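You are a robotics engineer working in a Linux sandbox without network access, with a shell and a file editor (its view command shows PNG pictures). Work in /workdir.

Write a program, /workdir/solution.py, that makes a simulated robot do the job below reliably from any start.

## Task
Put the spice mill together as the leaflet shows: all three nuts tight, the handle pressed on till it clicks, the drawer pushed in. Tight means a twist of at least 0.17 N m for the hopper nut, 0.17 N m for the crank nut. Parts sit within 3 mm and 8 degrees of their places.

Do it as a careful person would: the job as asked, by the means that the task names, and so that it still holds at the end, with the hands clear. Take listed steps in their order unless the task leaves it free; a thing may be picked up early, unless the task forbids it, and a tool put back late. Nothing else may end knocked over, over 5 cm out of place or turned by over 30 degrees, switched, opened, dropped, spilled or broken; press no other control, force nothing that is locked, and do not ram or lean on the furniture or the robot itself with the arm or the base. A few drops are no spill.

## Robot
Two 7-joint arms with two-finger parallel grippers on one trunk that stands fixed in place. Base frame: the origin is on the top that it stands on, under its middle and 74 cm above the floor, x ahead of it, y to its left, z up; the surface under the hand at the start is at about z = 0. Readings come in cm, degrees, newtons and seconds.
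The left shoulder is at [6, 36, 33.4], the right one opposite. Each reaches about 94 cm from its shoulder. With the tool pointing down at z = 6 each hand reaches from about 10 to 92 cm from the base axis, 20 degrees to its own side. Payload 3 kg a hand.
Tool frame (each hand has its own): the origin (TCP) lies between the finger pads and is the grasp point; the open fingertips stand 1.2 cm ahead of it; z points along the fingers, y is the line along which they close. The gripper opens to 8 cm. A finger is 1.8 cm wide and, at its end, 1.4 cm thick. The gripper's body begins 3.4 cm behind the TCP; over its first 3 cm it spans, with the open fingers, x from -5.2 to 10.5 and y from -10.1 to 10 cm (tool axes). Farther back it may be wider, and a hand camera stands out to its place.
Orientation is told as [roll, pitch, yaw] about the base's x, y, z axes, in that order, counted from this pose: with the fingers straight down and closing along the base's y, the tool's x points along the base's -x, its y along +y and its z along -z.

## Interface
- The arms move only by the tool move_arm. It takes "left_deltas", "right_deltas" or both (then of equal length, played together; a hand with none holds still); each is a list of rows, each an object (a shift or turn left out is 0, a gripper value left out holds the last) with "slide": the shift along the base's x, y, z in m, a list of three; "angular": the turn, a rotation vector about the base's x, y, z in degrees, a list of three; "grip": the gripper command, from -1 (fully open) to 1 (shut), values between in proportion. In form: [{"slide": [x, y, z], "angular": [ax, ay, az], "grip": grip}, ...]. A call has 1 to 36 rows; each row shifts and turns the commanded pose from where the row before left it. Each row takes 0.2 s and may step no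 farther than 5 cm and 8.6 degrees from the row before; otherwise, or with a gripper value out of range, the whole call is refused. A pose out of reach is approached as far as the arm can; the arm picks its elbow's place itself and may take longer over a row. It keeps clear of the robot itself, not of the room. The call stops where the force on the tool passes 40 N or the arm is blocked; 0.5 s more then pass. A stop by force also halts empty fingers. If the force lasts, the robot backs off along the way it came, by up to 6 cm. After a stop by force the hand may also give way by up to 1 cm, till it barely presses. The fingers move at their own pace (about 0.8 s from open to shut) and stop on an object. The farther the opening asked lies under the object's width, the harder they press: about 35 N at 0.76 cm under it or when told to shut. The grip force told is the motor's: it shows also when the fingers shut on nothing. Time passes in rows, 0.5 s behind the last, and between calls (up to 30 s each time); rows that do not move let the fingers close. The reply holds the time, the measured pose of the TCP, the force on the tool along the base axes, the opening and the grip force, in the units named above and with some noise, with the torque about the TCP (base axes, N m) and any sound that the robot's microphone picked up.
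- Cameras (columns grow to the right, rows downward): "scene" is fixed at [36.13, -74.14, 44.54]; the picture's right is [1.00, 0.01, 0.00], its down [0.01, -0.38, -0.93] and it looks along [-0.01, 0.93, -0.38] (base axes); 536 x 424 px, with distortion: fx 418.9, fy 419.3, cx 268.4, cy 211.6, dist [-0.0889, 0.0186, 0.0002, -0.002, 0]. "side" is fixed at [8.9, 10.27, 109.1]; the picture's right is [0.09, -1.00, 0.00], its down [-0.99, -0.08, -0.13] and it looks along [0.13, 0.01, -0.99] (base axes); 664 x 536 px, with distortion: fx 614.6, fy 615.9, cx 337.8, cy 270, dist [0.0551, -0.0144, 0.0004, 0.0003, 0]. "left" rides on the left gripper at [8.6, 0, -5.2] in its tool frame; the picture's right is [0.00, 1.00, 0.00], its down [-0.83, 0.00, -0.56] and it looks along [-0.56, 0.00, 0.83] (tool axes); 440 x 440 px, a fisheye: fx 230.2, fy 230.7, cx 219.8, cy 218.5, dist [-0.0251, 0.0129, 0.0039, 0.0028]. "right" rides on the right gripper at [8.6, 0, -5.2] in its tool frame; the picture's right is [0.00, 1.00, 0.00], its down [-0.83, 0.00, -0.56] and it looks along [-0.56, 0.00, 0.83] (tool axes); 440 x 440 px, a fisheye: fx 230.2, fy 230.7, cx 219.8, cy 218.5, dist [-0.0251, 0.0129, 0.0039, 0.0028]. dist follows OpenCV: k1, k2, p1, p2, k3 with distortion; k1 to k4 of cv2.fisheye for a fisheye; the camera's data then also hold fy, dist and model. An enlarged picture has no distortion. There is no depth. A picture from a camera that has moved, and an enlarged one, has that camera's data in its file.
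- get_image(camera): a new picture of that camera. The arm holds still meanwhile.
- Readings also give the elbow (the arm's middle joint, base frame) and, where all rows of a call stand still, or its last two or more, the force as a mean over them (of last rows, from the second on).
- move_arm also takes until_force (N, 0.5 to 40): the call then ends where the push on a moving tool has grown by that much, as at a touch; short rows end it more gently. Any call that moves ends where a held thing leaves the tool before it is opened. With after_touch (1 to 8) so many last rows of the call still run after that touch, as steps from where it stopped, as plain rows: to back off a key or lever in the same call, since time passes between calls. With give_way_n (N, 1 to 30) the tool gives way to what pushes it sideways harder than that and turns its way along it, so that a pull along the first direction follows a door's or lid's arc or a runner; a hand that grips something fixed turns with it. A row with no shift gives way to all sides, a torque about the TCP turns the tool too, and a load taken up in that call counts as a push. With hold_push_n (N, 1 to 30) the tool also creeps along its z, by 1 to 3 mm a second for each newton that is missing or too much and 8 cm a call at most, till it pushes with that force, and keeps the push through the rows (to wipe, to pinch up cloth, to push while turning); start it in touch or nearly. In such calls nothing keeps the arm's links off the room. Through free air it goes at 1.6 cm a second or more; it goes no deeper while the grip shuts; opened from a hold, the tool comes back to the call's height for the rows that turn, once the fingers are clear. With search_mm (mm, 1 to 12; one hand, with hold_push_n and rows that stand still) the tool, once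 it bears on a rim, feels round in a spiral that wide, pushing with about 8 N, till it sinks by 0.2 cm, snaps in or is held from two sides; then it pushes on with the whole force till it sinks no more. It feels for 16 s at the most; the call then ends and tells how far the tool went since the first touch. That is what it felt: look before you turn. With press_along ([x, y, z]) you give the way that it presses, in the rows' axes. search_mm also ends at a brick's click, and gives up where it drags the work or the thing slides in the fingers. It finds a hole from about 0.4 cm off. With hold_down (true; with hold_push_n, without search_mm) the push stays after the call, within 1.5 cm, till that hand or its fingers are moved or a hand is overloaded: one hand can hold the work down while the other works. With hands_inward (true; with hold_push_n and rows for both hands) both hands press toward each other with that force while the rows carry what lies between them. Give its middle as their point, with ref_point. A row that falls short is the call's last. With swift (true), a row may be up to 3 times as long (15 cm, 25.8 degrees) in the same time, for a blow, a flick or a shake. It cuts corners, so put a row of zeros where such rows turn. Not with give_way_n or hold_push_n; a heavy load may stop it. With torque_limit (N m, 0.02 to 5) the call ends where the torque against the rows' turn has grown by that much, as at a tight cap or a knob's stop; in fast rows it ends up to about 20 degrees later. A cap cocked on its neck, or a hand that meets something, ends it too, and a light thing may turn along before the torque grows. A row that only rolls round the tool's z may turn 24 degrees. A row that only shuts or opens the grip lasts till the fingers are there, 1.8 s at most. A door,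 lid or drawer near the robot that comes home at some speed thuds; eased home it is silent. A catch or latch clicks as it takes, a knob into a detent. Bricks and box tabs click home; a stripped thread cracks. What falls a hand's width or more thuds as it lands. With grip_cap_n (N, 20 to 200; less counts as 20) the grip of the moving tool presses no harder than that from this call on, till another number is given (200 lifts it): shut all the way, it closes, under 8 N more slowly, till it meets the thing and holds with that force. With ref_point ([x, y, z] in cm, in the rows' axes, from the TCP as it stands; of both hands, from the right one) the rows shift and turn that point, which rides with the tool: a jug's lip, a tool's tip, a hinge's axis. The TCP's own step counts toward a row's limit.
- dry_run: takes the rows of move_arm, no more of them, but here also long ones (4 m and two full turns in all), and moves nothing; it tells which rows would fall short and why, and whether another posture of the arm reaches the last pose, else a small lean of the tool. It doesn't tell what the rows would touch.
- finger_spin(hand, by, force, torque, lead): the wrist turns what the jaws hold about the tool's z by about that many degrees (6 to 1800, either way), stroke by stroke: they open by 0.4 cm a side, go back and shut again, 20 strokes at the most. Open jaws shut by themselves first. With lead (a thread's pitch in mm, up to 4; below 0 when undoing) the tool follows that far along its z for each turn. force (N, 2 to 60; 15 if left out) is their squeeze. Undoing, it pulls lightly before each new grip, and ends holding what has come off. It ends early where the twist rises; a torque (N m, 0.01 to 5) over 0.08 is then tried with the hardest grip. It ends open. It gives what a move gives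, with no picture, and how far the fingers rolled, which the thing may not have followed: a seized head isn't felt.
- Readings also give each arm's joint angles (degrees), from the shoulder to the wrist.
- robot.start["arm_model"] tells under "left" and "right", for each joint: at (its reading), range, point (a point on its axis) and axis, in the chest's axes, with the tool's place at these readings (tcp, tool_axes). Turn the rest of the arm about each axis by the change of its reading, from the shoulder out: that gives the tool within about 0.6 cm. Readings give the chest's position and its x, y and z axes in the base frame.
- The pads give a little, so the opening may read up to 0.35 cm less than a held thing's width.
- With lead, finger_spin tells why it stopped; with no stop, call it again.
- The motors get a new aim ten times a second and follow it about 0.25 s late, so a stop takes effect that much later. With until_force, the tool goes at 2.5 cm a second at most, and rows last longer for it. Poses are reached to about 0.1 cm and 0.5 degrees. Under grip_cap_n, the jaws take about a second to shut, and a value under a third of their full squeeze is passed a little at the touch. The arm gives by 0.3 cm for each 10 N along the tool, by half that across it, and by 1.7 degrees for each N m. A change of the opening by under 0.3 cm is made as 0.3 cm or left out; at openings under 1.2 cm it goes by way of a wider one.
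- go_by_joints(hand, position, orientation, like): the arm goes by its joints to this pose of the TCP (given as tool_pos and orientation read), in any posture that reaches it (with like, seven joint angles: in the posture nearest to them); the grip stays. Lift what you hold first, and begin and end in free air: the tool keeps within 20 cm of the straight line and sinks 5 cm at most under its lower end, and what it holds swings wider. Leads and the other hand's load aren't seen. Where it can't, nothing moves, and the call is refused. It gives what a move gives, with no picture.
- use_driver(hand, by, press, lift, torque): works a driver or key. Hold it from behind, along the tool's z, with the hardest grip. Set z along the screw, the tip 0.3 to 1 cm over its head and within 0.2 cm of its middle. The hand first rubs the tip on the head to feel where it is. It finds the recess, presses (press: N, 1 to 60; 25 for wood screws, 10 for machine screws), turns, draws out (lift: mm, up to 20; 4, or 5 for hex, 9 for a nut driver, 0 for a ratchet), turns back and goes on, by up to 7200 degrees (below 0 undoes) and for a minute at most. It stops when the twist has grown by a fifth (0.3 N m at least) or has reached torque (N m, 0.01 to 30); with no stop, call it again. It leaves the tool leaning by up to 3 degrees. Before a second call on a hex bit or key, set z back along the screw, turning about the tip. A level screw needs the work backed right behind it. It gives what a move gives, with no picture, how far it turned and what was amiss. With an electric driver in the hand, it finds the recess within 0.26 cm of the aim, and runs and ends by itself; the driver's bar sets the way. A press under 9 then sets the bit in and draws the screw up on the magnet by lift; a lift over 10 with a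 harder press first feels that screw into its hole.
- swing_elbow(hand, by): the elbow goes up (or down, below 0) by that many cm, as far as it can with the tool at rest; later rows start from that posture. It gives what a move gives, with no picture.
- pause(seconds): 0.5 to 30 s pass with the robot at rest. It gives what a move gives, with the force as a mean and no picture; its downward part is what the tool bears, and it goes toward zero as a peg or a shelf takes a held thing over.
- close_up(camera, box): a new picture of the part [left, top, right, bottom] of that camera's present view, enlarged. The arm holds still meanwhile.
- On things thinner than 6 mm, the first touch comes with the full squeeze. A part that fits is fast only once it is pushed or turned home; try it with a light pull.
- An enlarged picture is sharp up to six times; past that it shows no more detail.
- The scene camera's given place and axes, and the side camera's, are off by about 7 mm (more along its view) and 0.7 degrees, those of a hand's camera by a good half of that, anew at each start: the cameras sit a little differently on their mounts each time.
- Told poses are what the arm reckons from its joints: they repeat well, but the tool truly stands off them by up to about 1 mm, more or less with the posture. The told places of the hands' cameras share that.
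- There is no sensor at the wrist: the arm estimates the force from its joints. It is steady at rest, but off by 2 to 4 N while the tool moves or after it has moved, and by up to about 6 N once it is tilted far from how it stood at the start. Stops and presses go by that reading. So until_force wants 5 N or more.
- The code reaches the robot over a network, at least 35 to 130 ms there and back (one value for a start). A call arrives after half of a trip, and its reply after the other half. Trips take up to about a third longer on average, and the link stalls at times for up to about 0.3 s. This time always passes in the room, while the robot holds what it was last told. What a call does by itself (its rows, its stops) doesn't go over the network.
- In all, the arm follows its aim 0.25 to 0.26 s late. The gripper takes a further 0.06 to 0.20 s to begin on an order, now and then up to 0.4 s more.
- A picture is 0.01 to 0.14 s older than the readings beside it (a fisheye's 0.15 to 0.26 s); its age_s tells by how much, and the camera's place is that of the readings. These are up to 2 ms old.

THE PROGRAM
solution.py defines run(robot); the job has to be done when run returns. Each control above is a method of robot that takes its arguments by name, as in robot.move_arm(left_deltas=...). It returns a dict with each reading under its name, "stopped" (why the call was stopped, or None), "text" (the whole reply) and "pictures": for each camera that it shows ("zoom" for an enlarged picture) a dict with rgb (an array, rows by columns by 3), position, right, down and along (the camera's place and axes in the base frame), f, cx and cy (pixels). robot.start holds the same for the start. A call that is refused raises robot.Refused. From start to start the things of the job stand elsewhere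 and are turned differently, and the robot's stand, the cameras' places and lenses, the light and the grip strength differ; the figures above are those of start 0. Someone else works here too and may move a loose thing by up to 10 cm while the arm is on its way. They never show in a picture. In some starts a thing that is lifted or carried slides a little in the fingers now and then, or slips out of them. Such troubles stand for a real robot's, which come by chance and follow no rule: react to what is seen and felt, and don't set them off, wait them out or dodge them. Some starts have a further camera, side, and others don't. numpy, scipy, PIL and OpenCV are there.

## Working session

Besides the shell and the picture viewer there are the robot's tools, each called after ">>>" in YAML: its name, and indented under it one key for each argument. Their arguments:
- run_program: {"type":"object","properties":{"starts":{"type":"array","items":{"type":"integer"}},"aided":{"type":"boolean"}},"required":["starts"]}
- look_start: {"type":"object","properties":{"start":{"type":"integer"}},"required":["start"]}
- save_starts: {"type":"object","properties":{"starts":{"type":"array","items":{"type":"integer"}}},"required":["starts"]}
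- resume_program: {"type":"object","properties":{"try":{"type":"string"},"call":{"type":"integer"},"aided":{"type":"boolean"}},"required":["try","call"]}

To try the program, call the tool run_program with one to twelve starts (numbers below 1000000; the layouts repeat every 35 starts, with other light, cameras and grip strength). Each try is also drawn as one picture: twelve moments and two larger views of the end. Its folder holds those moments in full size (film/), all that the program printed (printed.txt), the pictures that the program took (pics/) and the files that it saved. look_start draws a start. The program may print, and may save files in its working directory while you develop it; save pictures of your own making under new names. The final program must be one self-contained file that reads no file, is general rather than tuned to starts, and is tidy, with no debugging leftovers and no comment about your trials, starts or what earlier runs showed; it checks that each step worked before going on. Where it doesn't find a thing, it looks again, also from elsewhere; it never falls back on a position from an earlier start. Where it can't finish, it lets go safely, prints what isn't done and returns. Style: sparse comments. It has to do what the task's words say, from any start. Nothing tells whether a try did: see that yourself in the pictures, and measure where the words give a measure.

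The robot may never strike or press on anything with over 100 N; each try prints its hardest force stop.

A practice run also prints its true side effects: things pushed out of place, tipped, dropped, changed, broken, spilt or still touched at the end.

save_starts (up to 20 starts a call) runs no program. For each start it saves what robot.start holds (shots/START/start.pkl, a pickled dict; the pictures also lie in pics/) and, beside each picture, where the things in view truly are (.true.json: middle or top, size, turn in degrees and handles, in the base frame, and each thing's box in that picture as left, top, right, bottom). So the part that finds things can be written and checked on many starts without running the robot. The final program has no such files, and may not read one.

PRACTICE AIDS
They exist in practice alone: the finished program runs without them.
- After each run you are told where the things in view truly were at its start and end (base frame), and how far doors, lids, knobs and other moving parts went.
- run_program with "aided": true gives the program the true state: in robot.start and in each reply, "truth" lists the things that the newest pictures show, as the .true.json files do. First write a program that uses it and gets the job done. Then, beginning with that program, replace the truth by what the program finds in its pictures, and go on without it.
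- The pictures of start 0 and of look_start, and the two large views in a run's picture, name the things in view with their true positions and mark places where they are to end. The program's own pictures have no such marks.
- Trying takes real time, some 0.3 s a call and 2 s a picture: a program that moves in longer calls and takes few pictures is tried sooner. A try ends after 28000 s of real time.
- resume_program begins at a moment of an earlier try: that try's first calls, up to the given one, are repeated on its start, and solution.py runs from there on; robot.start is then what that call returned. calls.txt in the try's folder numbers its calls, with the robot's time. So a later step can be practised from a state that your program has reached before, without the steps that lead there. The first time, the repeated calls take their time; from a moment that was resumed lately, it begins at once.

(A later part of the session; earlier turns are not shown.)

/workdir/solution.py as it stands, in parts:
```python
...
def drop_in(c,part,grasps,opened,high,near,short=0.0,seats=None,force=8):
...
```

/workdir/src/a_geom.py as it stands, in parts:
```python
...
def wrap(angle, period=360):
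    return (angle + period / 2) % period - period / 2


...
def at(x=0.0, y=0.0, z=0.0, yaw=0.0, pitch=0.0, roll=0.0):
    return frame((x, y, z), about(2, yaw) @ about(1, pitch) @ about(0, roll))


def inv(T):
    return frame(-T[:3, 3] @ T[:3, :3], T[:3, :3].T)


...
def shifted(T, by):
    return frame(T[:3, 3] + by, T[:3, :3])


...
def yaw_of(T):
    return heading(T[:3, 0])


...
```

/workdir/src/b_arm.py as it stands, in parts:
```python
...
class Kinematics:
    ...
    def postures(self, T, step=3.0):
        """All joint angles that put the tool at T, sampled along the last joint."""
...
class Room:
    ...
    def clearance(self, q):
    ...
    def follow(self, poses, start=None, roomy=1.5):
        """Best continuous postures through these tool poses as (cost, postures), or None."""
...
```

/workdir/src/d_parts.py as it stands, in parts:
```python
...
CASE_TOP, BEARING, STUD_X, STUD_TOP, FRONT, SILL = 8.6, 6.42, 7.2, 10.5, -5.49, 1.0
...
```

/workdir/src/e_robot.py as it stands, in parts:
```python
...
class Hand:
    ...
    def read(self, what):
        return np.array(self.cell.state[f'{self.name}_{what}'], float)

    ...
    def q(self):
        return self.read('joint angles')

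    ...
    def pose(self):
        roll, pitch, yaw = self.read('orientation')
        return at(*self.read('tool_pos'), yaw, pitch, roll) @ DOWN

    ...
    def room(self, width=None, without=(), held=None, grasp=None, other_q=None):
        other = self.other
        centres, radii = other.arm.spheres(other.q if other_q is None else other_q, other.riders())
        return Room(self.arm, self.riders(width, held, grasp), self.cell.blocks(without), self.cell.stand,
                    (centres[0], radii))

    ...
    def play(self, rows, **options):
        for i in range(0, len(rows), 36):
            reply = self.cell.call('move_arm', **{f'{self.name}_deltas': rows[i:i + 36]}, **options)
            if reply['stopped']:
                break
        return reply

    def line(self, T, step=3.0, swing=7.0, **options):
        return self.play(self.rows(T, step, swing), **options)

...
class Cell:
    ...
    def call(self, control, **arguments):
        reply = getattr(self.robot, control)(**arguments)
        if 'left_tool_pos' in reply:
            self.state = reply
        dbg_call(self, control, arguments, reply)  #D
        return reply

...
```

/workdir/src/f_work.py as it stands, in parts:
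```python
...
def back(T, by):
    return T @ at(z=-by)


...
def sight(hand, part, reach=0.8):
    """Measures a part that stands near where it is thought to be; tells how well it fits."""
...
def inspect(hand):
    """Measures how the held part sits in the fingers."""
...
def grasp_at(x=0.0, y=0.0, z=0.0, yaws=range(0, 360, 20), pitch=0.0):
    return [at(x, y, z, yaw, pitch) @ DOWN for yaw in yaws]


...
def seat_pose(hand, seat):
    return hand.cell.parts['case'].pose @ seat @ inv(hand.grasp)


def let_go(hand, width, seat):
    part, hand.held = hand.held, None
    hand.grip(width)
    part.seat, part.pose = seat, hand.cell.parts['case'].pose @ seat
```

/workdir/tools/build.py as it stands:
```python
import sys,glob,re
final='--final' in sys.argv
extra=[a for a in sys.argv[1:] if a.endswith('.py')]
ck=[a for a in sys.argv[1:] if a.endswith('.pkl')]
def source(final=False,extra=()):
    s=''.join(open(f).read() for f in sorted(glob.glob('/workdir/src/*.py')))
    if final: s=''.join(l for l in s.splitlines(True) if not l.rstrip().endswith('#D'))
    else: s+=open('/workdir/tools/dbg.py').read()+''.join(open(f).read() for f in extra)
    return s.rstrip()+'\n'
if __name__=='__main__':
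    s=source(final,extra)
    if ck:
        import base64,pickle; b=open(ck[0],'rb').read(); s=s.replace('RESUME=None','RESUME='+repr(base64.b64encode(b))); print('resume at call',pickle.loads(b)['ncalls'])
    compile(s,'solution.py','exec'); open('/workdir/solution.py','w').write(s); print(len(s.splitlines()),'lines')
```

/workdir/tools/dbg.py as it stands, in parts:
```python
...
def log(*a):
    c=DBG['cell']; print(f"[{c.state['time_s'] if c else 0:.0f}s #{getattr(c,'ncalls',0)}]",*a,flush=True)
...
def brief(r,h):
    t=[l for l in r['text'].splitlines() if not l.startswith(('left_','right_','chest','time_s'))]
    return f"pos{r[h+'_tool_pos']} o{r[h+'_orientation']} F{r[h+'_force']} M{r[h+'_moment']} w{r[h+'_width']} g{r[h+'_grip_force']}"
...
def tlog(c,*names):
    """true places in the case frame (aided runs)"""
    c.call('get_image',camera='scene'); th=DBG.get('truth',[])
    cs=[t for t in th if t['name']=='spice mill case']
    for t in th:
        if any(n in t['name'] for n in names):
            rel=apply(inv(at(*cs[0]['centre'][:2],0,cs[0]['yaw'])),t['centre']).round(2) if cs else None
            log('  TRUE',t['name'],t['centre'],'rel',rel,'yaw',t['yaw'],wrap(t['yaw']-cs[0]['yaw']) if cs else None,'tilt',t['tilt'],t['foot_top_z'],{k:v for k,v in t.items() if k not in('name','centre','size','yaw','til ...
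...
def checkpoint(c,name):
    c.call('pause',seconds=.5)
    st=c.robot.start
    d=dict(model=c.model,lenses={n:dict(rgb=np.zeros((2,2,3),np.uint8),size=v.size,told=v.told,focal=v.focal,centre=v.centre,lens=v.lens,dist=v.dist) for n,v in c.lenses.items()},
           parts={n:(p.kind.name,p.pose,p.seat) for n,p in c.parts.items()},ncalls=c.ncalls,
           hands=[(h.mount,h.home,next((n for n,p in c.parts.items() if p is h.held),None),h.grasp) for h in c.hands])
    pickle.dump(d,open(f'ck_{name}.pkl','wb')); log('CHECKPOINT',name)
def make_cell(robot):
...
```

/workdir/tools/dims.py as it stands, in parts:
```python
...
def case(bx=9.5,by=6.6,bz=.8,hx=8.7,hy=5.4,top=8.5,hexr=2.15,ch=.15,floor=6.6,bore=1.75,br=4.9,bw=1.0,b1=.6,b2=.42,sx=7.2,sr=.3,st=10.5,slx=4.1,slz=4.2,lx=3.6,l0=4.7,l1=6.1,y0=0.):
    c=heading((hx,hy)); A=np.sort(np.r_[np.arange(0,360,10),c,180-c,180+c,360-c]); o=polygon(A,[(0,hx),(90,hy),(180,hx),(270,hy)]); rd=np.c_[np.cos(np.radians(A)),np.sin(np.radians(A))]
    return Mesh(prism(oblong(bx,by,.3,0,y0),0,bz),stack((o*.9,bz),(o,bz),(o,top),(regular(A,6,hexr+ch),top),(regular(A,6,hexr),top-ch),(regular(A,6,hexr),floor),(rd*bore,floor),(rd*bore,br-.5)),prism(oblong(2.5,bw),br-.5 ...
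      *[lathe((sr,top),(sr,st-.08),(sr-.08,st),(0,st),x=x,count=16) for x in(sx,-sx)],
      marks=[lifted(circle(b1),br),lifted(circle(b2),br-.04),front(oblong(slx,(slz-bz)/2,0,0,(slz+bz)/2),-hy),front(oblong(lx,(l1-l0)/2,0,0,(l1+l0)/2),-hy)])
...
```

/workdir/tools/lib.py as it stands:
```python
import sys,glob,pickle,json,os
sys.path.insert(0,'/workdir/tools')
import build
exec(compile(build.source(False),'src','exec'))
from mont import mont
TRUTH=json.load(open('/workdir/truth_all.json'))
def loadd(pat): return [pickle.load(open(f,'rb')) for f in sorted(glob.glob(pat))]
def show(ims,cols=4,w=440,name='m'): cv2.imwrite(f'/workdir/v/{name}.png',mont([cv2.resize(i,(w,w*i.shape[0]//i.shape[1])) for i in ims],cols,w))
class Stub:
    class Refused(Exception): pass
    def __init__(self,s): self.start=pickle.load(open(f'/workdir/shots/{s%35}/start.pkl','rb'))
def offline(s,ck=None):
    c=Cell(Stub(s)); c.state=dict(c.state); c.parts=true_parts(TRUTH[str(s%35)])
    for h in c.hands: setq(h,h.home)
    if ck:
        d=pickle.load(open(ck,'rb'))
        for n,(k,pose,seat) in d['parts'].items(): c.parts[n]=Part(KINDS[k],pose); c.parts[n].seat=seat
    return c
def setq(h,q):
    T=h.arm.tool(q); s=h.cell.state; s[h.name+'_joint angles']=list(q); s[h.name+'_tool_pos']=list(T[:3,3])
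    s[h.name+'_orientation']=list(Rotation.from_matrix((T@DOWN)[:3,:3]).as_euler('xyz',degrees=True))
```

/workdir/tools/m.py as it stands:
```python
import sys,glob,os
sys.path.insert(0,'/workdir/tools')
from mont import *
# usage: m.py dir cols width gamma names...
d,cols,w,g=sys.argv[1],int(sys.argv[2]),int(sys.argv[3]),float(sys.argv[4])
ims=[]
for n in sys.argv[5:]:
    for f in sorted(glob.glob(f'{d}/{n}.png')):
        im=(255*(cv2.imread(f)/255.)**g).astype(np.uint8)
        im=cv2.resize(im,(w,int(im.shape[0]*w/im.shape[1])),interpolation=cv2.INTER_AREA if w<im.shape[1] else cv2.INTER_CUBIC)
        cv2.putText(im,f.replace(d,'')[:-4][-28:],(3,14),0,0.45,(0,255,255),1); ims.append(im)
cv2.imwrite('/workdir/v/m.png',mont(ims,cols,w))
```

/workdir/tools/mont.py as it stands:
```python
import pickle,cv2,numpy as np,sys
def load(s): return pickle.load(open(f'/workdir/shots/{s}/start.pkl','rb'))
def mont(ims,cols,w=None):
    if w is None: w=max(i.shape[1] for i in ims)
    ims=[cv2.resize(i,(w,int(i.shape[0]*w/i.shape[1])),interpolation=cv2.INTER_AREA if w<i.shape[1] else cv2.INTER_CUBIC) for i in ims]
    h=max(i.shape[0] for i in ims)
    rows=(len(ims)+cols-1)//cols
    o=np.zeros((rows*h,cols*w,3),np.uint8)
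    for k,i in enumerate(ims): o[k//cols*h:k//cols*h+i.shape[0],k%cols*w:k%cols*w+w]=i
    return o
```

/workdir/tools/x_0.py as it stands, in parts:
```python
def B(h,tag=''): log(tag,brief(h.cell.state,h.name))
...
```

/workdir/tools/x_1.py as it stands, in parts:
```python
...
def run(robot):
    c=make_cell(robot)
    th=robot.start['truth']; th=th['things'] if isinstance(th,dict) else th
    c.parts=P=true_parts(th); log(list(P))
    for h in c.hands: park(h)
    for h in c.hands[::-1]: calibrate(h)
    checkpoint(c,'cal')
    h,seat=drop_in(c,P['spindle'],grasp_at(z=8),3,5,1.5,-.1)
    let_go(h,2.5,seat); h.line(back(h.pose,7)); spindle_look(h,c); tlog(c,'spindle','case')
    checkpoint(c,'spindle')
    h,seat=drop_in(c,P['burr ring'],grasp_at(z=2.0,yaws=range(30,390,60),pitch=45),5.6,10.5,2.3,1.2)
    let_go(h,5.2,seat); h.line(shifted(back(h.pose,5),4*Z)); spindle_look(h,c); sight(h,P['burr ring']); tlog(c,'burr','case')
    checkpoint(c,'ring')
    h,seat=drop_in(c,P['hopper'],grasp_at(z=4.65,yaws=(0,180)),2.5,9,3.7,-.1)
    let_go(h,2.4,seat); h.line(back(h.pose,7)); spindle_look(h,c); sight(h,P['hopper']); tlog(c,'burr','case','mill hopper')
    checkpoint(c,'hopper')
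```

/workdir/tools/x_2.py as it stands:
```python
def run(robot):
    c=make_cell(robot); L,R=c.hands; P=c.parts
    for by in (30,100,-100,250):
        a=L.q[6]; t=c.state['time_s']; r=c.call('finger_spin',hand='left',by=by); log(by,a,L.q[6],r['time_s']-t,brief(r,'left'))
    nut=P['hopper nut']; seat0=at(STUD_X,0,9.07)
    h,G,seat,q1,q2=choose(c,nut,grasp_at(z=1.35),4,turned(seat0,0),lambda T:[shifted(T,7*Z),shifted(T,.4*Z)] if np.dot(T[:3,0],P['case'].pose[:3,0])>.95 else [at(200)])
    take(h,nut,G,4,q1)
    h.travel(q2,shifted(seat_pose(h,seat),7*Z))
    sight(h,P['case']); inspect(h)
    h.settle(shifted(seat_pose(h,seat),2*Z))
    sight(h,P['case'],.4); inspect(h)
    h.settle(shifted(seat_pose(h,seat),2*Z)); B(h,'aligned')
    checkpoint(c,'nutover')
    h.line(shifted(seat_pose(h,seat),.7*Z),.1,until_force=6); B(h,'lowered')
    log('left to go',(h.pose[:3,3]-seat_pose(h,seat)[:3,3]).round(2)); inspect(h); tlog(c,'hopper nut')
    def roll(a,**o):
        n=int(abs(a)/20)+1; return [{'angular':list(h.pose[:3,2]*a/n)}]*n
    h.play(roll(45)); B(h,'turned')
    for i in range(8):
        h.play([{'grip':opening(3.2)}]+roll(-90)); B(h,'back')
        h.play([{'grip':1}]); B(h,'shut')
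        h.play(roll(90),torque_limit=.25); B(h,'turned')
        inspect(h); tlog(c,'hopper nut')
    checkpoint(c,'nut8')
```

```bash
cd /workdir; python3 - <<'E'
s=open('tools/x_2.py').read()
a=s.index("    for by in"); b=s.index("    nut=P[")
s=s[:a]+"""    h,seat=drop_in(c,P['hopper'],grasp_at(z=4.65,yaws=(0,180)),2.5,9,3.7,-.1)
    let_go(h,2.4,seat); h.line(back(h.pose,7)); sight(h,P['hopper']); tlog(c,'mill hopper')
    checkpoint(c,'hopper')
"""+s[b:]
open('tools/x_2.py','w').write(s)
E
cat > tools/t_a.py <<'E'
from lib import *
c=offline(18,'/workdir/runs/009_start18/ck_ring.pkl'); nut=c.parts['hopper']; case=c.parts['case'].pose
for h in c.hands:
    r=h.room(2.5,(nut,))
    for G in grasp_at(z=4.65,yaws=(0,180)):
        T=nut.pose@G; p=h.arm.postures(T); T2=case@at(0,0,9)@G; p2=h.arm.postures(T2)
        print(h.name,len(p),len(p) and r.clearance(p).max().round(2),r.follow([back(T,7), shifted(T, 0.3 * Z), shifted(T, 6 * Z)]) is not None,len(p2),len(p2) and r.clearance(p2).max().round(2))
E
cd tools; OMP_NUM_THREADS=1 python3 t_a.py; cd ..;  python3 tools/map.py
```

```text
left 80 -0.47 False 56 0.38
left 74 -0.47 False 38 0.38
right 50 -0.47 False 39 0.38
right 50 -0.47 False 59 0.38
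burr ring near [17. 20. 22. 22. 24. 28.] max 57.0 L 17.0 61.0 R 33.0 100.0
burr spindle near [22. 23. 24. 24. 25. 26.] max 49.0 L 22.0 55.0 R 45.0 83.0
crank handle near [15. 17. 18. 18. 19. 21.] max 52.0 L 40.0 99.0 R 15.0 52.0
crank nut near [11. 12. 13. 15. 18. 19.] max 51.0 L 30.0 101.0 R 11.0 51.0
hopper nut near [15. 16. 16. 17. 17. 18.] max 55.0 L 29.0 91.0 R 15.0 61.0
mill crank near [15. 15. 15. 16. 17. 17.] max 54.0 L 27.0 97.0 R 15.0 55.0
mill drawer near [28. 29. 29. 29. 30. 31.] max 50.0 L 38.0 95.0 R 28.0 52.0
mill hopper near [15. 16. 17. 18. 18. 18.] max 47.0 L 15.0 47.0 R 30.0 107.0
mill leaflet near [54. 58. 58. 59. 60. 60.] max 68.0 L 59.0 79.0 R 54.0 82.0
spice mill case near [21. 25. 30. 33. 35. 36.] max 48.0 L 21.0 61.0 R 30.0 64.0
spindle collar near [18. 19. 19. 21. 24. 25.] max 54.0 L 18.0 54.0 R 34.0 93.0
spindle holder near [22. 23. 24. 24. 25. 26.] max 49.0 L 22.0 55.0 R 45.0 83.0
```

```bash
cd /workdir; sed -i "s/grasp_at(z=4.65,yaws=(0,180)),2.5,9,3.7,-.1)/grasp_at(z=4.75),8,9,3.7,-.1)/; s/let_go(h,2.4,seat)/let_go(h,8,seat)/" tools/x_2.py; python3 tools/build.py tools/x_0.py tools/x_2.py runs/009_start18/ck_ring.pkl
```

```text
resume at call 87
1122 lines
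```

>>> resume_program:
  try: "009_start18"
  call: 87
  aided: true

```text
start 18: the program ran to its end; ended at 203 s after 104 calls; force stops 0; side effects: sm nut is still touched; picture: runs/013_start18/film.png
truly, at the start (base frame, cm): spice mill case middle [39.4, -2.6, 5.3], turned -96.0 degrees; burr spindle middle [36.2, 16.2, 6.2], turned -88.0 degrees; burr ring middle [47.6, 14.1, 1.2], turned 113.0 degrees; mill hopper middle [19.0, 20.9, 2.3], turned 60.0 degrees; spindle collar middle [44.1, 26.8, 0.6], turned 174.0 degrees; mill crank middle [28.8, -35.9, 1.2], turned 15.0 degrees; mill drawer middle [43.9, -23.3, 1.9], turned 21.0 degrees; hopper nut middle [32.8, -19.4, 0.7], turned 101.0 degrees; hopper nut middle [22.7, -27.3, 0.7], turned 83.0 degrees; crank nut middle [18.0, -42.0, 1.0], turned 37.0 degrees; crank handle middle [24.0, -21.3, 1.3], turned 124.0 degrees; mill leaflet middle [63.5, 0.1, 13.3], turned -93.0 degrees; spindle holder middle [36.2, 16.2, 0.9], turned -88.0 degrees
truly, at the end (base frame, cm): spice mill case middle [39.4, -2.6, 5.3], turned -96.0 degrees; burr spindle middle [39.5, -2.6, 10.8], turned -98.0 degrees; burr ring middle [39.5, -2.6, 8.2], turned 24.0 degrees; mill hopper middle [39.5, -2.6, 10.9], turned 84.0 degrees; spindle collar middle [44.1, 26.8, 0.6], turned 174.0 degrees; mill crank middle [28.8, -35.9, 1.2], turned 15.0 degrees; mill drawer middle [43.9, -23.3, 1.9], turned 21.0 degrees; hopper nut middle [38.7, -9.8, 10.2], turned 83.0 degrees; hopper nut middle [22.7, -27.3, 0.7], turned 83.0 degrees; crank nut middle [18.0, -42.0, 1.0], turned 37.0 degrees; crank handle middle [24.0, -21.3, 1.3], turned 124.0 degrees; mill leaflet middle [63.5, 0.1, 13.3],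 turned -93.0 degrees; spindle holder middle [36.1, 16.2, 0.9], turned -88.0 degrees
 #178] move_arm says ["right joints allow a turn about the tool's z of: [120.0, -210.0]"]
[191s #178] turned pos[38.78, -9.72, 11.92] o[-0.4, 0.1, 39.1] F[2.5, -4.7, 3.0] M[0.18, 0.05, -0.16] w2.33 g34.8
[191s #179] inspect hopper nut 0.28 change [-0.05 -0.02  0.08] ypr[-0.  -0.2  0.4]
[191s #180]   TRUE hopper nut [38.7, -9.8, 10.2] rel [ 7.23  0.06 10.2 ] yaw -96.0 0.0 tilt 0 [9.6, 10.9] {}
[191s #180]   TRUE hopper nut [22.7, -27.3, 0.7] rel [ 26.31 -14.03   0.7 ] yaw 83.0 179.0 tilt 0 [0.0, 1.3] {}
[194s #181] move_arm says ["right joints allow a turn about the tool's z of: [210.0, -120.0]"]
[194s #181] back pos[38.73, -9.64, 11.94] o[0.0, 0.0, 129.8] F[-0.1, -1.0, 2.5] M[0.11, -0.19, -0.13] w3.23 g0.1
[195s #182] move_arm says ["right joints allow a turn about the tool's z of: [210.0, -120.0]"]
[195s #182] shut pos[38.68, -9.68, 11.92] o[0.2, 0.0, 129.5] F[-2.6, -2.9, 2.3] M[0.1, -0.2, -0.13] w2.33 g35.4
[196s #183] move_arm says ["right joints allow a turn about the tool's z of: [120.0, -210.0]"]
[196s #183] turned pos[38.79, -9.7, 11.95] o[-0.1, 0.6, 38.9] F[2.0, -3.2, 1.4] M[-0.12, -0.25, -0.08] w2.33 g34.9
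[196s #184] inspect hopper nut 0.28 change [ 0.09 -0.02  0.04] ypr[-0.2 -2.   0.7]
[196s #185]   TRUE hopper nut [38.7, -9.8, 10.2] rel [ 7.23  0.06 10.2 ] yaw 174.0 -90.0 tilt 0 [9.5, 10.8] {}
[196s #185]   TRUE hopper nut [22.7, -27.3, 0.7] rel [ 26.31 -14.03   0.7 ] yaw 83.0 179.0 tilt 0 [0.0, 1.3] {}
[199s #186] move_arm says ["right joints allow a turn about the tool's z of: [210.0, -120.0]"]
[199s #186] back pos[38.71, -9.64, 11.98] o[0.7, 0.1, 129.9] F[0.2, -2.0, 2.0] M[0.25, 0.04, -0.08] w3.23 g0.0
[200s #187] move_arm says ["right joints allow a turn about the tool's z of: [210.0, -120.0]"]
[200s #187] shut pos[38.68, -9.67, 11.97] o[0.7, 0.1, 129.6] F[-1.3, -2.6, 2.6] M[0.21, 0.05, -0.15] w2.33 g35.0
[202s #188] move_arm says ["right joints allow a turn about the tool's z of: [120.0, -210.0]", 'stopped in row 5 (right hand): the held thing left the tool; the commanded pose is now the measured one']
[202s #188] turned pos[38.69, -9.61, 12.07] o[-0.1, 0.4, 39.3] F[-0.6, -1.6, 2.1] M[0.21, -0.08, -0.06] w0.0 g25.2
[202s #189] inspect hopper nut 0.64 change [ 0.04 -0.12 -0.02] ypr[0.6 0.6 0.2]
[202s #190]   TRUE hopper nut [38.7, -9.8, 10.2] rel [ 7.23  0.06 10.2 ] yaw 83.0 179.0 tilt 0 [9.5, 10.8] {}
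[202s #190]   TRUE hopper nut [22.7, -27.3, 0.7] rel [ 26.31 -14.03   0.7 ] yaw 83.0 179.0 tilt 0 [0.0, 1.3] {}
[203s #191] CHECKPOINT nut8
```

```bash
cd /workdir; grep -v "hopper nut \[22.7" runs/013_start18/printed.txt | cut -c1-230 | head -60
```

```text
[0s #0] chose hopper right 2.37 [ 82.  24.  -5. 120.   3.  36. -65.] [ -14.   -7.   59.  140.    9.   43. -125.]
[0s #0] plan took 0.2
[99s #88] move_arm says ["right joints allow a turn about the tool's z of: [130.0, -240.0]"]
[102s #91] sight hopper 0.79 0.76 [18.84 21.01  0.  ] ypr[59.9 -0.   0. ] moved [0.02 0.2  0.  ] ypr[-0.1 -0.   0. ]
[104s #92] move_arm says ["right joints allow a turn about the tool's z of: [70.0, -50.0]"]
[105s #93] move_arm says ["right joints allow a turn about the tool's z of: [70.0, -50.0]"]
[105s #94] move_arm says ["right joints allow a turn about the tool's z of: [70.0, -50.0]"]
[106s #95] move_arm says ["right joints allow a turn about the tool's z of: [70.0, -50.0]"]
[107s #96] move_arm says ["right joints allow a turn about the tool's z of: [70.0, -50.0]"]
[108s #97] move_arm says ["right joints allow a turn about the tool's z of: [70.0, -50.0]"]
[110s #98] move_arm says ["right joints allow a turn about the tool's z of: [70.0, -50.0]"]
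[110s #98] gripped pos[18.78, 20.99, 4.73] o[-0.2, 0.0, 139.7] F[0.7, -0.8, 1.0] M[0.35, -0.07, -0.07] w6.97 g34.7
[111s #99] move_arm says ["right joints allow a turn about the tool's z of: [50.0, -50.0]"]
[111s #100] inspect hopper 0.76 change [ 0.14  0.02 -0.03] ypr[0.1 0.1 0.1]
[116s #103] sight case 0.78 0.68 [39.32 -2.57  0.01] ypr[-96.   0.  -0.] moved [ 0.07 -0.09  0.  ] ypr[ 0.3 -0.  -0. ]
[116s #104] inspect hopper 0.74 change [ 0.01 -0.05 -0.04] ypr[-0.1 -0.   0. ]
[117s #105] move_arm says ["right joints allow a turn about the tool's z of: [230.0, -130.0]"]
[118s #106] move_arm says ["right joints allow a turn about the tool's z of: [230.0, -130.0]"]
[119s #107] move_arm says ["right joints allow a turn about the tool's z of: [230.0, -130.0]"]
[120s #108] move_arm says ["right joints allow a turn about the tool's z of: [230.0, -130.0]"]
[121s #109] move_arm says ["right joints allow a turn about the tool's z of: [230.0, -130.0]"]
[121s #110] sight case 0.78 0.72 [39.36 -2.56  0.01] ypr[-95.9   0.   -0. ] moved [-0.01  0.04 -0.  ] ypr[ 0.  0. -0.]
[121s #111] inspect hopper 0.7 change [0.04 0.01 0.02] ypr[0.  0.2 0. ]
[122s #112] move_arm says ["right joints allow a turn about the tool's z of: [230.0, -130.0]"]
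[123s #113] move_arm says ["right joints allow a turn about the tool's z of: [230.0, -130.0]"]
[124s #114] move_arm says ["right joints allow a turn about the tool's z of: [230.0, -130.0]"]
[124s #115] move_arm says ["right joints allow a turn about the tool's z of: [230.0, -130.0]"]
[125s #116] move_arm says ["right joints allow a turn about the tool's z of: [230.0, -130.0]"]
[125s #116] aligned pos[39.18, -2.52, 17.02] o[-0.1, -0.2, 164.0] F[0.2, -1.2, 0.3] M[0.15, -0.1, -0.11] w6.97 g34.9
[131s #117] move_arm says ["right joints allow a turn about the tool's z of: [230.0, -130.0]", "stopped in row 26 (right hand): the force on the tool changed by as much as was asked; the commanded pose now lies on the row's line, 
[131s #117] lowered pos[39.15, -2.47, 13.29] o[-0.3, -0.4, 163.6] F[0.8, -0.8, 1.0] M[0.28, -0.03, -0.15] w6.96 g33.8
[131s #117] left to go [0.   0.07 0.  ]
[131s #118] inspect hopper 0.68 change [ 0.   -0.01 -0.06] ypr[-0.3  0.4 -0.2]
[132s #119] move_arm says ["right joints allow a turn about the tool's z of: [230.0, -130.0]"]
[134s #120] move_arm says ["right joints allow a turn about the tool's z of: [280.0, -80.0]"]
[134s #121] sight hopper 0.73 0.65 [39.37 -2.54  8.61] ypr[84.3 -0.   0. ] moved [ 0.02 -0.01 -0.  ] ypr[ 0.2  0.  -0. ]
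[134s #122]   TRUE mill hopper [39.5, -2.6, 10.9] rel [-0.01  0.1  10.9 ] yaw 84.0 -180.0 tilt 0 [8.6, 13.1] {}
[135s #123] CHECKPOINT hopper
[135s #123] chose hopper nut right 1.91 [ 34.  -2.  -2. 171.  -0.  11. -29.] [ 26.  -6.  14. 152.   3.  33. -47.]
[137s #124] move_arm says ["right joints allow a turn about the tool's z of: [280.0, -80.0]"]
[141s #127] sight hopper nut 0.7 0.7 [ 32.7  -19.32   0.19] ypr[101.  -0.  -0.] moved [0.1  0.09 0.19] ypr[-0. -0. -0.]
[142s #128] move_arm says ["right joints allow a turn about the tool's z of: [190.0, -230.0]"]
[143s #129] move_arm says ["right joints allow a turn about the tool's z of: [200.0, -240.0]"]
[144s #130] move_arm says ["right joints allow a turn about the tool's z of: [200.0, -240.0]"]
[145s #131] move_arm says ["right joints allow a turn about the tool's z of: [200.0, -240.0]"]
[146s #132] move_arm says ["right joints allow a turn about the tool's z of: [200.0, -240.0]"]
[146s #133] move_arm says ["right joints allow a turn about the tool's z of: [200.0, -240.0]"]
[147s #134] move_arm says ["right joints allow a turn about the tool's z of: [200.0, -240.0]"]
[147s #134] gripped pos[32.73, -19.34, 1.55] o[-0.4, 0.1, 60.8] F[0.3, -0.5, 2.5] M[0.11, -0.08, -0.04] w2.38 g34.6
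[149s #135] move_arm says ["right joints allow a turn about the tool's z of: [140.0, -180.0]"]
[149s #136] inspect hopper nut 0.82 change [0.03 0.06 0.07] ypr[ 0.2 -0.6  0.1]
[150s #138] sight case 0.72 0.67 [39.4  -2.51 -0.  ] ypr[-96.   0.  -0.] moved [-0.06  0.03 -0.01] ypr[-0.1 -0.   0. ]
[150s #139] inspect hopper nut 0.85 change [ 0.09 -0.04 -0.05] ypr[0.1 0.3 0.1]
[152s #140] move_arm says ["right joints allow a turn about the tool's z of: [160.0, -160.0]"]
[153s #141] move_arm says ["right joints allow a turn about the tool's z of: [160.0, -160.0]"]
[154s #142] move_arm says ["right joints allow a turn about the tool's z of: [160.0, -160.0]"]
[154s #143] sight case 0.67 0.62 [39.4  -2.51  0.01] ypr[-95.9  -0.   -0. ] moved [-0.    0.01  0.01] ypr[ 0.1 -0.   0. ]
[154s #144] inspect hopper nut 0.78 change [-0.08  0.03 -0.03] ypr[ 0.1 -0.1 -0.2]
[155s #145] move_arm says ["right joints allow a turn about the tool's z of: [160.0, -160.0]"]
[155s #145] aligned pos[38.72, -9.63, 12.46] o[-0.5, 0.2, 84.4] F[0.0, -0.8, 0.0] M[0.06, -0.13, -0.24] w2.38 g34.9
```

```bash
cd /workdir; sed -i "s/if not l.startswith(('left_','right_','chest','time_s'))/if not l.startswith(('left_','right_','chest','time_s')) and 'joints allow' not in l/" tools/dbg.py; grep -v -E "hopper nut \[22.7|joints allow" runs/013_start18/printed.txt | cut -c1-200 | tail -48; python3 tools/m.py runs/013_start18 5 380 0.7 'd00[89]*' 'd01*'
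```

```text
[155s #145] aligned pos[38.72, -9.63, 12.46] o[-0.5, 0.2, 84.4] F[0.0, -0.8, 0.0] M[0.06, -0.13, -0.24] w2.38 g34.9
[156s #146] CHECKPOINT nutover
[159s #147] lowered pos[38.7, -9.67, 11.95] o[-0.5, 0.2, 84.4] F[-0.8, -1.7, 0.7] M[0.06, -0.05, -0.07] w2.38 g35.0
[159s #147] left to go [-0.01 -0.04  1.51]
[159s #148] inspect hopper nut 0.77 change [-0.    0.02  0.03] ypr[-0.4  1.6  0. ]
[159s #149]   TRUE hopper nut [38.7, -9.7, 11.0] rel [ 7.13  0.05 11.  ] yaw 126.0 -138.0 tilt 2 [10.3, 11.7] {}
[160s #150] turned pos[38.71, -9.7, 11.94] o[-0.2, 0.2, 39.7] F[0.1, -0.4, 1.3] M[0.0, -0.03, -0.16] w2.38 g35.2
[162s #151] back pos[38.71, -9.67, 11.93] o[0.2, 0.4, 129.9] F[0.7, 0.1, 1.0] M[0.13, 0.04, -0.13] w3.17 g0.0
[163s #152] shut pos[38.67, -9.71, 11.94] o[0.2, 0.4, 129.1] F[-0.9, -2.0, 1.3] M[0.15, 0.11, -0.09] w2.33 g35.1
[165s #153] turned pos[38.72, -9.72, 11.91] o[-0.4, -0.1, 38.9] F[1.8, -3.8, 1.8] M[0.09, 0.01, -0.01] w2.33 g35.3
[165s #154] inspect hopper nut 0.14 change [-0.12  0.2  -0.02] ypr[-0.   2.2  0.3]
[165s #155]   TRUE hopper nut [38.7, -9.8, 10.3] rel [ 7.23  0.06 10.3 ] yaw -8.0 88.0 tilt 0 [9.7, 11.0] {}
[167s #156] back pos[38.76, -9.64, 11.96] o[-0.4, 0.4, 129.5] F[0.0, -1.1, 0.9] M[0.09, -0.1, -0.13] w3.23 g0.1
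[168s #157] shut pos[38.71, -9.75, 11.87] o[-0.2, 0.4, 129.3] F[-0.4, -4.4, 0.7] M[0.03, 0.05, -0.13] w2.33 g35.1
[170s #158] turned pos[38.73, -9.75, 11.85] o[-0.6, 0.0, 39.6] F[0.5, -3.7, 0.8] M[0.04, 0.02, -0.01] w2.33 g35.1
[170s #159] inspect hopper nut 0.15 change [-0.03  0.   -0.02] ypr[ 0.3  0.6 -0.2]
[170s #160]   TRUE hopper nut [38.7, -9.8, 10.3] rel [ 7.23  0.06 10.3 ] yaw -96.0 0.0 tilt 0 [9.7, 11.0] {}
[172s #161] back pos[38.73, -9.63, 11.92] o[0.0, 0.3, 129.9] F[0.7, -1.1, 1.4] M[-0.01, 0.07, -0.08] w3.23 g0.1
[173s #162] shut pos[38.65, -9.69, 11.88] o[0.1, 0.3, 129.6] F[-1.9, -2.5, 1.5] M[0.19, 0.02, -0.08] w2.33 g35.0
[175s #163] turned pos[38.76, -9.7, 11.86] o[-0.2, 0.2, 39.1] F[2.3, -4.5, 0.5] M[0.22, -0.02, -0.18] w2.33 g34.9
[175s #164] inspect hopper nut 0.13 change [-0.27 -0.08  0.13] ypr[ 0.3 -0.1 -0.2]
[175s #165]   TRUE hopper nut [38.7, -9.8, 10.3] rel [ 7.23  0.06 10.3 ] yaw 173.0 -91.0 tilt 0 [9.6, 10.9] {}
[178s #166] back pos[38.7, -9.67, 11.92] o[0.0, 0.2, 129.7] F[0.5, -0.9, 1.8] M[0.07, 0.0, -0.21] w3.23 g0.1
[179s #167] shut pos[38.67, -9.69, 11.92] o[0.0, 0.2, 129.5] F[-0.8, -1.8, 1.9] M[-0.02, 0.08, -0.15] w2.33 g35.3
[181s #168] turned pos[38.77, -9.7, 11.9] o[0.0, 0.1, 39.2] F[2.4, -4.1, 0.7] M[0.19, -0.01, -0.1] w2.33 g34.6
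[181s #169] inspect hopper nut 0.23 change [-0.41 -0.1   0.3 ] ypr[ 1.   1.1 -1.1]
[181s #170]   TRUE hopper nut [38.7, -9.8, 10.3] rel [ 7.23  0.06 10.3 ] yaw 83.0 179.0 tilt 0 [9.6, 10.9] {}
[183s #171] back pos[38.74, -9.57, 11.94] o[0.2, 0.1, 129.7] F[-0.1, -2.1, 0.9] M[0.16, -0.04, -0.17] w3.23 g0.0
[185s #172] shut pos[38.65, -9.68, 11.88] o[0.4, 0.1, 129.5] F[-2.3, -3.0, 1.1] M[0.2, 0.05, -0.01] w2.33 g34.4
[186s #173] turned pos[38.81, -9.7, 11.86] o[-0.2, 0.3, 39.0] F[2.8, -3.7, 2.0] M[0.09, -0.01, -0.18] w2.33 g35.3
[186s #174] inspect hopper nut 0.28 change [-0.08 -0.05  0.1 ] ypr[0.  0.2 0.7]
[186s #175]   TRUE hopper nut [38.7, -9.8, 10.2] rel [ 7.23  0.06 10.2 ] yaw -6.0 90.0 tilt 0 [9.6, 10.9] {}
[188s #176] back pos[38.73, -9.65, 11.96] o[-0.1, 0.3, 129.7] F[-0.5, -1.5, 1.9] M[0.09, -0.06, -0.1] w3.23 g0.0
[190s #177] shut pos[38.68, -9.71, 11.95] o[0.0, 0.3, 129.4] F[-2.5, -3.0, 2.1] M[0.13, -0.02, -0.1] w2.33 g34.7
[191s #178] turned pos[38.78, -9.72, 11.92] o[-0.4, 0.1, 39.1] F[2.5, -4.7, 3.0] M[0.18, 0.05, -0.16] w2.33 g34.8
[191s #179] inspect hopper nut 0.28 change [-0.05 -0.02  0.08] ypr[-0.  -0.2  0.4]
[191s #180]   TRUE hopper nut [38.7, -9.8, 10.2] rel [ 7.23  0.06 10.2 ] yaw -96.0 0.0 tilt 0 [9.6, 10.9] {}
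[194s #181] back pos[38.73, -9.64, 11.94] o[0.0, 0.0, 129.8] F[-0.1, -1.0, 2.5] M[0.11, -0.19, -0.13] w3.23 g0.1
[195s #182] shut pos[38.68, -9.68, 11.92] o[0.2, 0.0, 129.5] F[-2.6, -2.9, 2.3] M[0.1, -0.2, -0.13] w2.33 g35.4
[196s #183] turned pos[38.79, -9.7, 11.95] o[-0.1, 0.6, 38.9] F[2.0, -3.2, 1.4] M[-0.12, -0.25, -0.08] w2.33 g34.9
[196s #184] inspect hopper nut 0.28 change [ 0.09 -0.02  0.04] ypr[-0.2 -2.   0.7]
[196s #185]   TRUE hopper nut [38.7, -9.8, 10.2] rel [ 7.23  0.06 10.2 ] yaw 174.0 -90.0 tilt 0 [9.5, 10.8] {}
[199s #186] back pos[38.71, -9.64, 11.98] o[0.7, 0.1, 129.9] F[0.2, -2.0, 2.0] M[0.25, 0.04, -0.08] w3.23 g0.0
[200s #187] shut pos[38.68, -9.67, 11.97] o[0.7, 0.1, 129.6] F[-1.3, -2.6, 2.6] M[0.21, 0.05, -0.15] w2.33 g35.0
[202s #188] turned pos[38.69, -9.61, 12.07] o[-0.1, 0.4, 39.3] F[-0.6, -1.6, 2.1] M[0.21, -0.08, -0.06] w0.0 g25.2
[202s #189] inspect hopper nut 0.64 change [ 0.04 -0.12 -0.02] ypr[0.6 0.6 0.2]
[202s #190]   TRUE hopper nut [38.7, -9.8, 10.2] rel [ 7.23  0.06 10.2 ] yaw 83.0 179.0 tilt 0 [9.5, 10.8] {}
[203s #191] CHECKPOINT nut8
```

View /workdir/v/m.png

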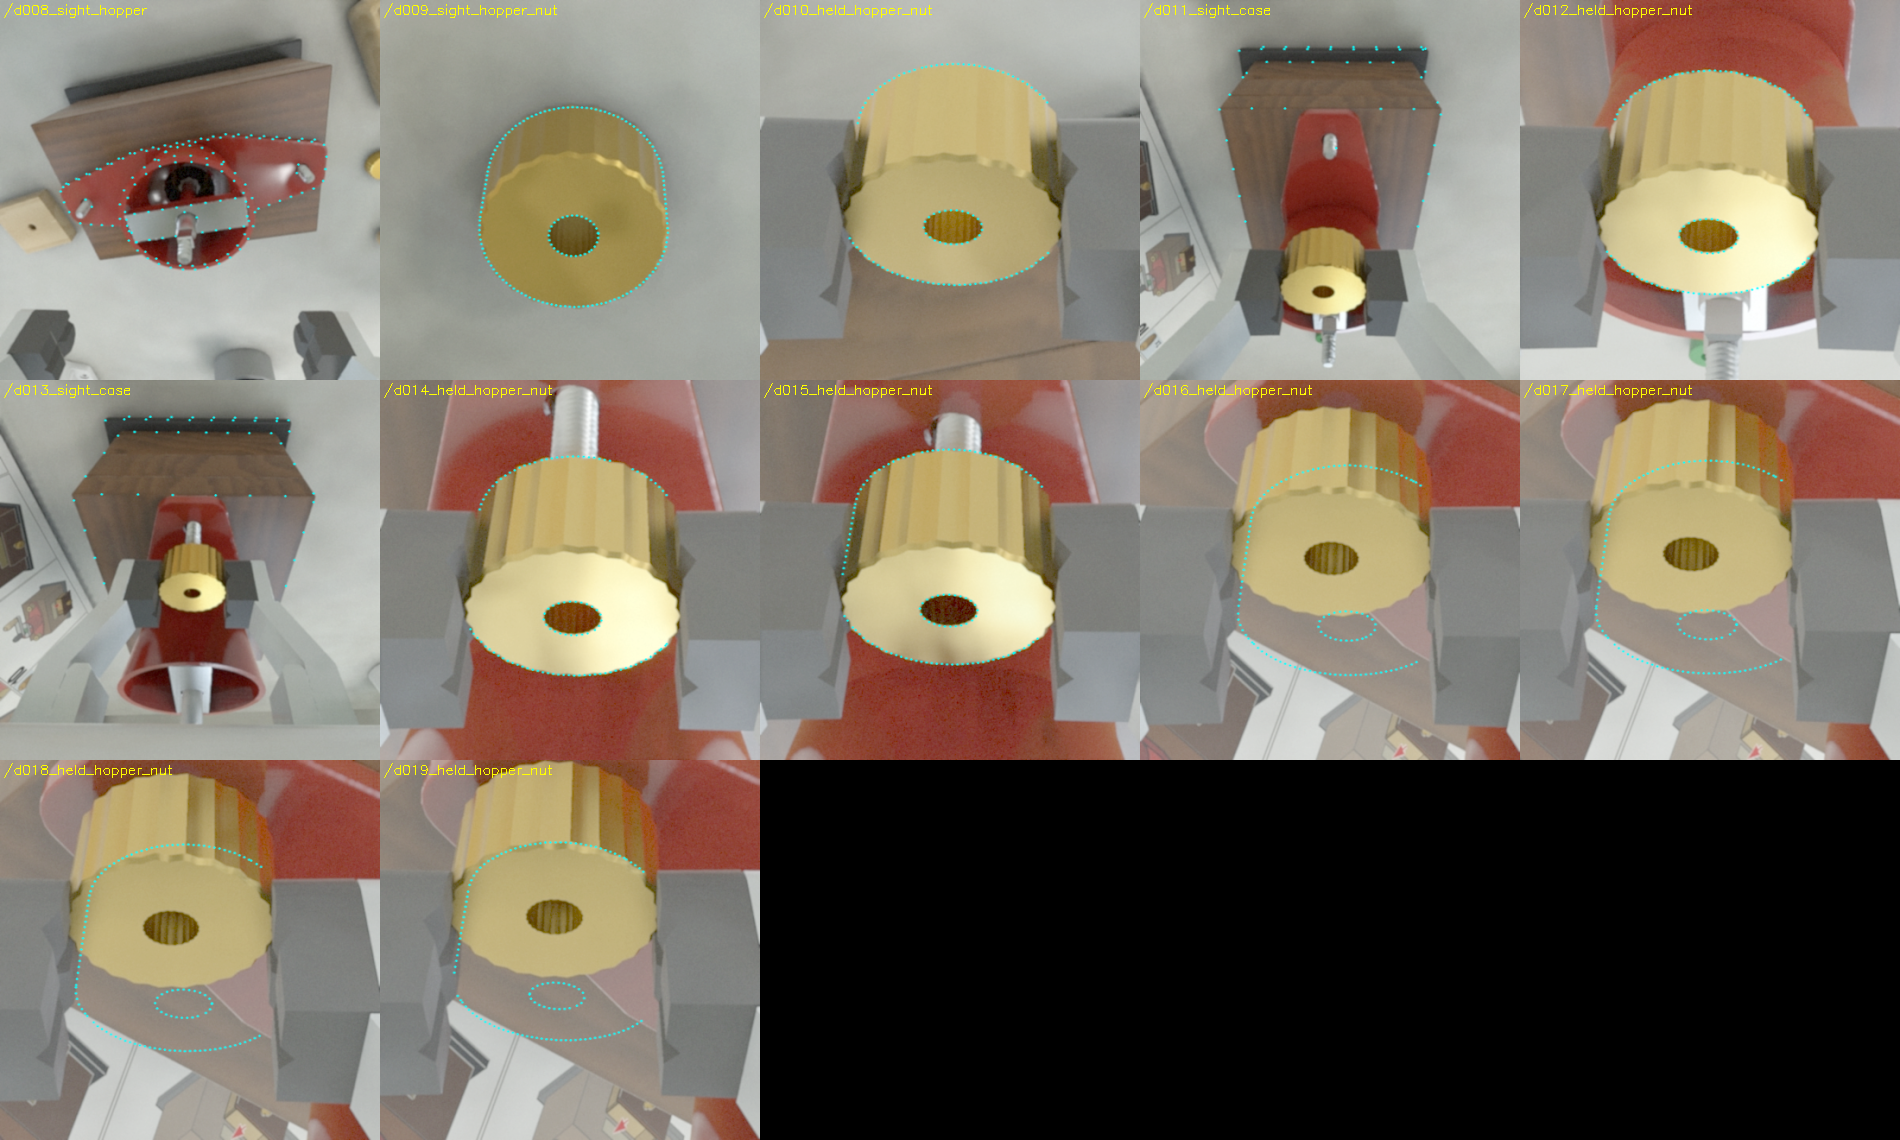

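```bash
cd /workdir; cat > tools/x_2.py <<'E'
def run(robot):
    c=make_cell(robot); L,R=c.hands; P=c.parts; h=R
    seat=at(STUD_X,0,9.07)@at(yaw=yaw_of(inv(P['case'].pose)@h.pose@h.grasp))
    h.line(shifted(seat_pose(h,seat),.5*Z),.1,until_force=5); B(h,'lowered')
    r=h.play([{'slide':[0,0,0]}]*5,hold_push_n=8,search_mm=3); B(h,'searched')
    log('left to go',(h.pose[:3,3]-seat_pose(h,seat)[:3,3]).round(2)); inspect(h); tlog(c,'hopper nut')
    def roll(a,**o):
        n=int(abs(a)/20)+1; return [{'angular':list(h.pose[:3,2]*a/n)}]*n
    for by in (20,40,60,120,360):
        a=h.q[6]; t=c.state['time_s']; r=c.call('finger_spin',hand='right',by=by,lead=1.0,torque=.25); log(by,a,h.q[6],r['time_s']-t,brief(r,'right')); tlog(c,'hopper nut')
        h.play(roll(wrap(yaw_of(h.pose)-yaw_of(seat_pose(h,seat)))))
    checkpoint(c,'spin1')
    for by in (1800,1800):
        a=h.q[6]; t=c.state['time_s']; r=c.call('finger_spin',hand='right',by=by,lead=1.0,torque=.25); log(by,a,h.q[6],r['time_s']-t,brief(r,'right')); tlog(c,'hopper nut','case')
        h.play(roll(wrap(yaw_of(h.pose)-yaw_of(seat_pose(h,seat)))))
    h.line(back(h.pose,7))
    checkpoint(c,'spin2')
E
python3 tools/build.py tools/x_0.py tools/x_2.py runs/013_start18/ck_nutover.pkl
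```

```text
resume at call 146
1114 lines
```

>>> resume_program:
  try: "013_start18"
  call: 146
  aided: true

```text
start 18: the program ran to its end; ended at 218 s after 28 calls; force stops 0; side effects: none; picture: runs/014_start18/film.png
truly, at the start (base frame, cm): spice mill case middle [39.4, -2.6, 5.3], turned -96.0 degrees; burr spindle middle [36.2, 16.2, 6.2], turned -88.0 degrees; burr ring middle [47.6, 14.1, 1.2], turned 113.0 degrees; mill hopper middle [19.0, 20.9, 2.3], turned 60.0 degrees; spindle collar middle [44.1, 26.8, 0.6], turned 174.0 degrees; mill crank middle [28.8, -35.9, 1.2], turned 15.0 degrees; mill drawer middle [43.9, -23.3, 1.9], turned 21.0 degrees; hopper nut middle [32.8, -19.4, 0.7], turned 101.0 degrees; hopper nut middle [22.7, -27.3, 0.7], turned 83.0 degrees; crank nut middle [18.0, -42.0, 1.0], turned 37.0 degrees; crank handle middle [24.0, -21.3, 1.3], turned 124.0 degrees; mill leaflet middle [63.5, 0.1, 13.3], turned -93.0 degrees; spindle holder middle [36.2, 16.2, 0.9], turned -88.0 degrees
truly, at the end (base frame, cm): spice mill case middle [39.8, -3.0, 5.3], turned -93.0 degrees; burr spindle middle [39.8, -3.0, 10.8], turned -79.0 degrees; burr ring middle [39.9, -3.0, 8.2], turned 27.0 degrees; mill hopper middle [39.9, -3.0, 10.9], turned 87.0 degrees; spindle collar middle [44.1, 26.8, 0.6], turned 174.0 degrees; mill crank middle [28.8, -35.9, 1.2], turned 15.0 degrees; mill drawer middle [43.9, -23.3, 1.9], turned 21.0 degrees; hopper nut middle [39.4, -10.2, 10.3], turned -126.0 degrees; hopper nut middle [22.7, -27.3, 0.7], turned 83.0 degrees; crank nut middle [18.0, -42.0, 1.0], turned 37.0 degrees; crank handle middle [24.0, -21.3, 1.3], turned 124.0 degrees; mill leaflet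 middle [63.5, 0.1, 13.3], turned -93.0 degrees; spindle holder middle [36.1, 16.2, 0.9], turned -88.0 degrees
9.9, 11.23] o[-0.5, -0.2, 24.5] F[0.2, -5.4, 3.1] M[0.27, -0.03, -0.12] w3.72 g0.1
[182s #158]   TRUE hopper nut [38.7, -9.8, 10.3] rel [ 7.23  0.06 10.3 ] yaw 8.0 104.0 tilt 0 [9.7, 11.0] {}
[182s #158]   TRUE hopper nut [22.7, -27.3, 0.7] rel [ 26.31 -14.03   0.7 ] yaw 83.0 179.0 tilt 0 [0.0, 1.3] {}
[203s #160] finger_spin says ['fingers rolled: 63.0', 'strokes: 2', 'stopped: the grip shut on nothing']
[203s #160] 120 -43.4 59.4 20.30000000000001 pos[36.96, -9.76, 11.71] o[2.6, -4.6, -12.3] F[-0.8, -0.3, 2.5] M[0.02, -0.07, -0.1] w0.0 g26.9
[203s #161]   TRUE hopper nut [39.4, -10.2, 10.3] rel [ 7.21 -0.02 10.3 ] yaw -43.0 50.0 tilt 0 [9.7, 11.0] {}
[203s #161]   TRUE hopper nut [22.7, -27.3, 0.7] rel [ 25.16 -15.8    0.7 ] yaw 83.0 176.0 tilt 0 [0.0, 1.3] {}
[207s #163] finger_spin says ['fingers rolled: 0.0', 'strokes: 0', 'stopped: the jaws are shut, and hold nothing']
[207s #163] 360 -38.4 -37.3 2.0999999999999943 pos[36.79, -9.74, 11.68] o[-4.8, -2.0, 84.9] F[-0.4, -0.8, -0.2] M[0.03, -0.03, -0.03] w0.0 g27.3
[207s #164]   TRUE hopper nut [39.4, -10.2, 10.3] rel [ 7.21 -0.02 10.3 ] yaw -126.0 -33.0 tilt 0 [9.6, 10.9] {}
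[207s #164]   TRUE hopper nut [22.7, -27.3, 0.7] rel [ 25.16 -15.8    0.7 ] yaw 83.0 176.0 tilt 0 [0.0, 1.3] {}
[209s #166] CHECKPOINT spin1
[211s #167] finger_spin says ['fingers rolled: 0.0', 'strokes: 0', 'stopped: the jaws are shut, and hold nothing']
[211s #167] 1800 -37.3 -37.3 2.0999999999999943 pos[36.79, -9.74, 11.68] o[-4.8, -2.0, 84.9] F[-0.2, -0.7, 0.0] M[0.03, -0.02, -0.02] w0.0 g27.2
[211s #168]   TRUE spice mill case [39.8, -3.0, 5.3] rel [0.  0.  5.3] yaw -93.0 0.0 tilt 0 [0.0, 10.5] {}
[211s #168]   TRUE hopper nut [39.4, -10.2, 10.3] rel [ 7.21 -0.02 10.3 ] yaw -126.0 -33.0 tilt 0 [9.6, 10.9] {}
[211s #168]   TRUE hopper nut [22.7, -27.3, 0.7] rel [ 25.16 -15.8    0.7 ] yaw 83.0 176.0 tilt 0 [0.0, 1.3] {}
[214s #170] finger_spin says ['fingers rolled: 0.0', 'strokes: 0', 'stopped: the jaws are shut, and hold nothing']
[214s #170] 1800 -36.7 -36.7 2.0999999999999943 pos[36.79, -9.74, 11.68] o[-4.8, -2.0, 84.4] F[-0.2, -0.5, 0.0] M[0.06, -0.05, -0.04] w0.0 g27.0
[214s #171]   TRUE spice mill case [39.8, -3.0, 5.3] rel [0.  0.  5.3] yaw -93.0 0.0 tilt 0 [0.0, 10.5] {}
[214s #171]   TRUE hopper nut [39.4, -10.2, 10.3] rel [ 7.21 -0.02 10.3 ] yaw -126.0 -33.0 tilt 0 [9.6, 10.9] {}
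[214s #171]   TRUE hopper nut [22.7, -27.3, 0.7] rel [ 25.16 -15.8    0.7 ] yaw 83.0 176.0 tilt 0 [0.0, 1.3] {}
[218s #174] CHECKPOINT spin2
```

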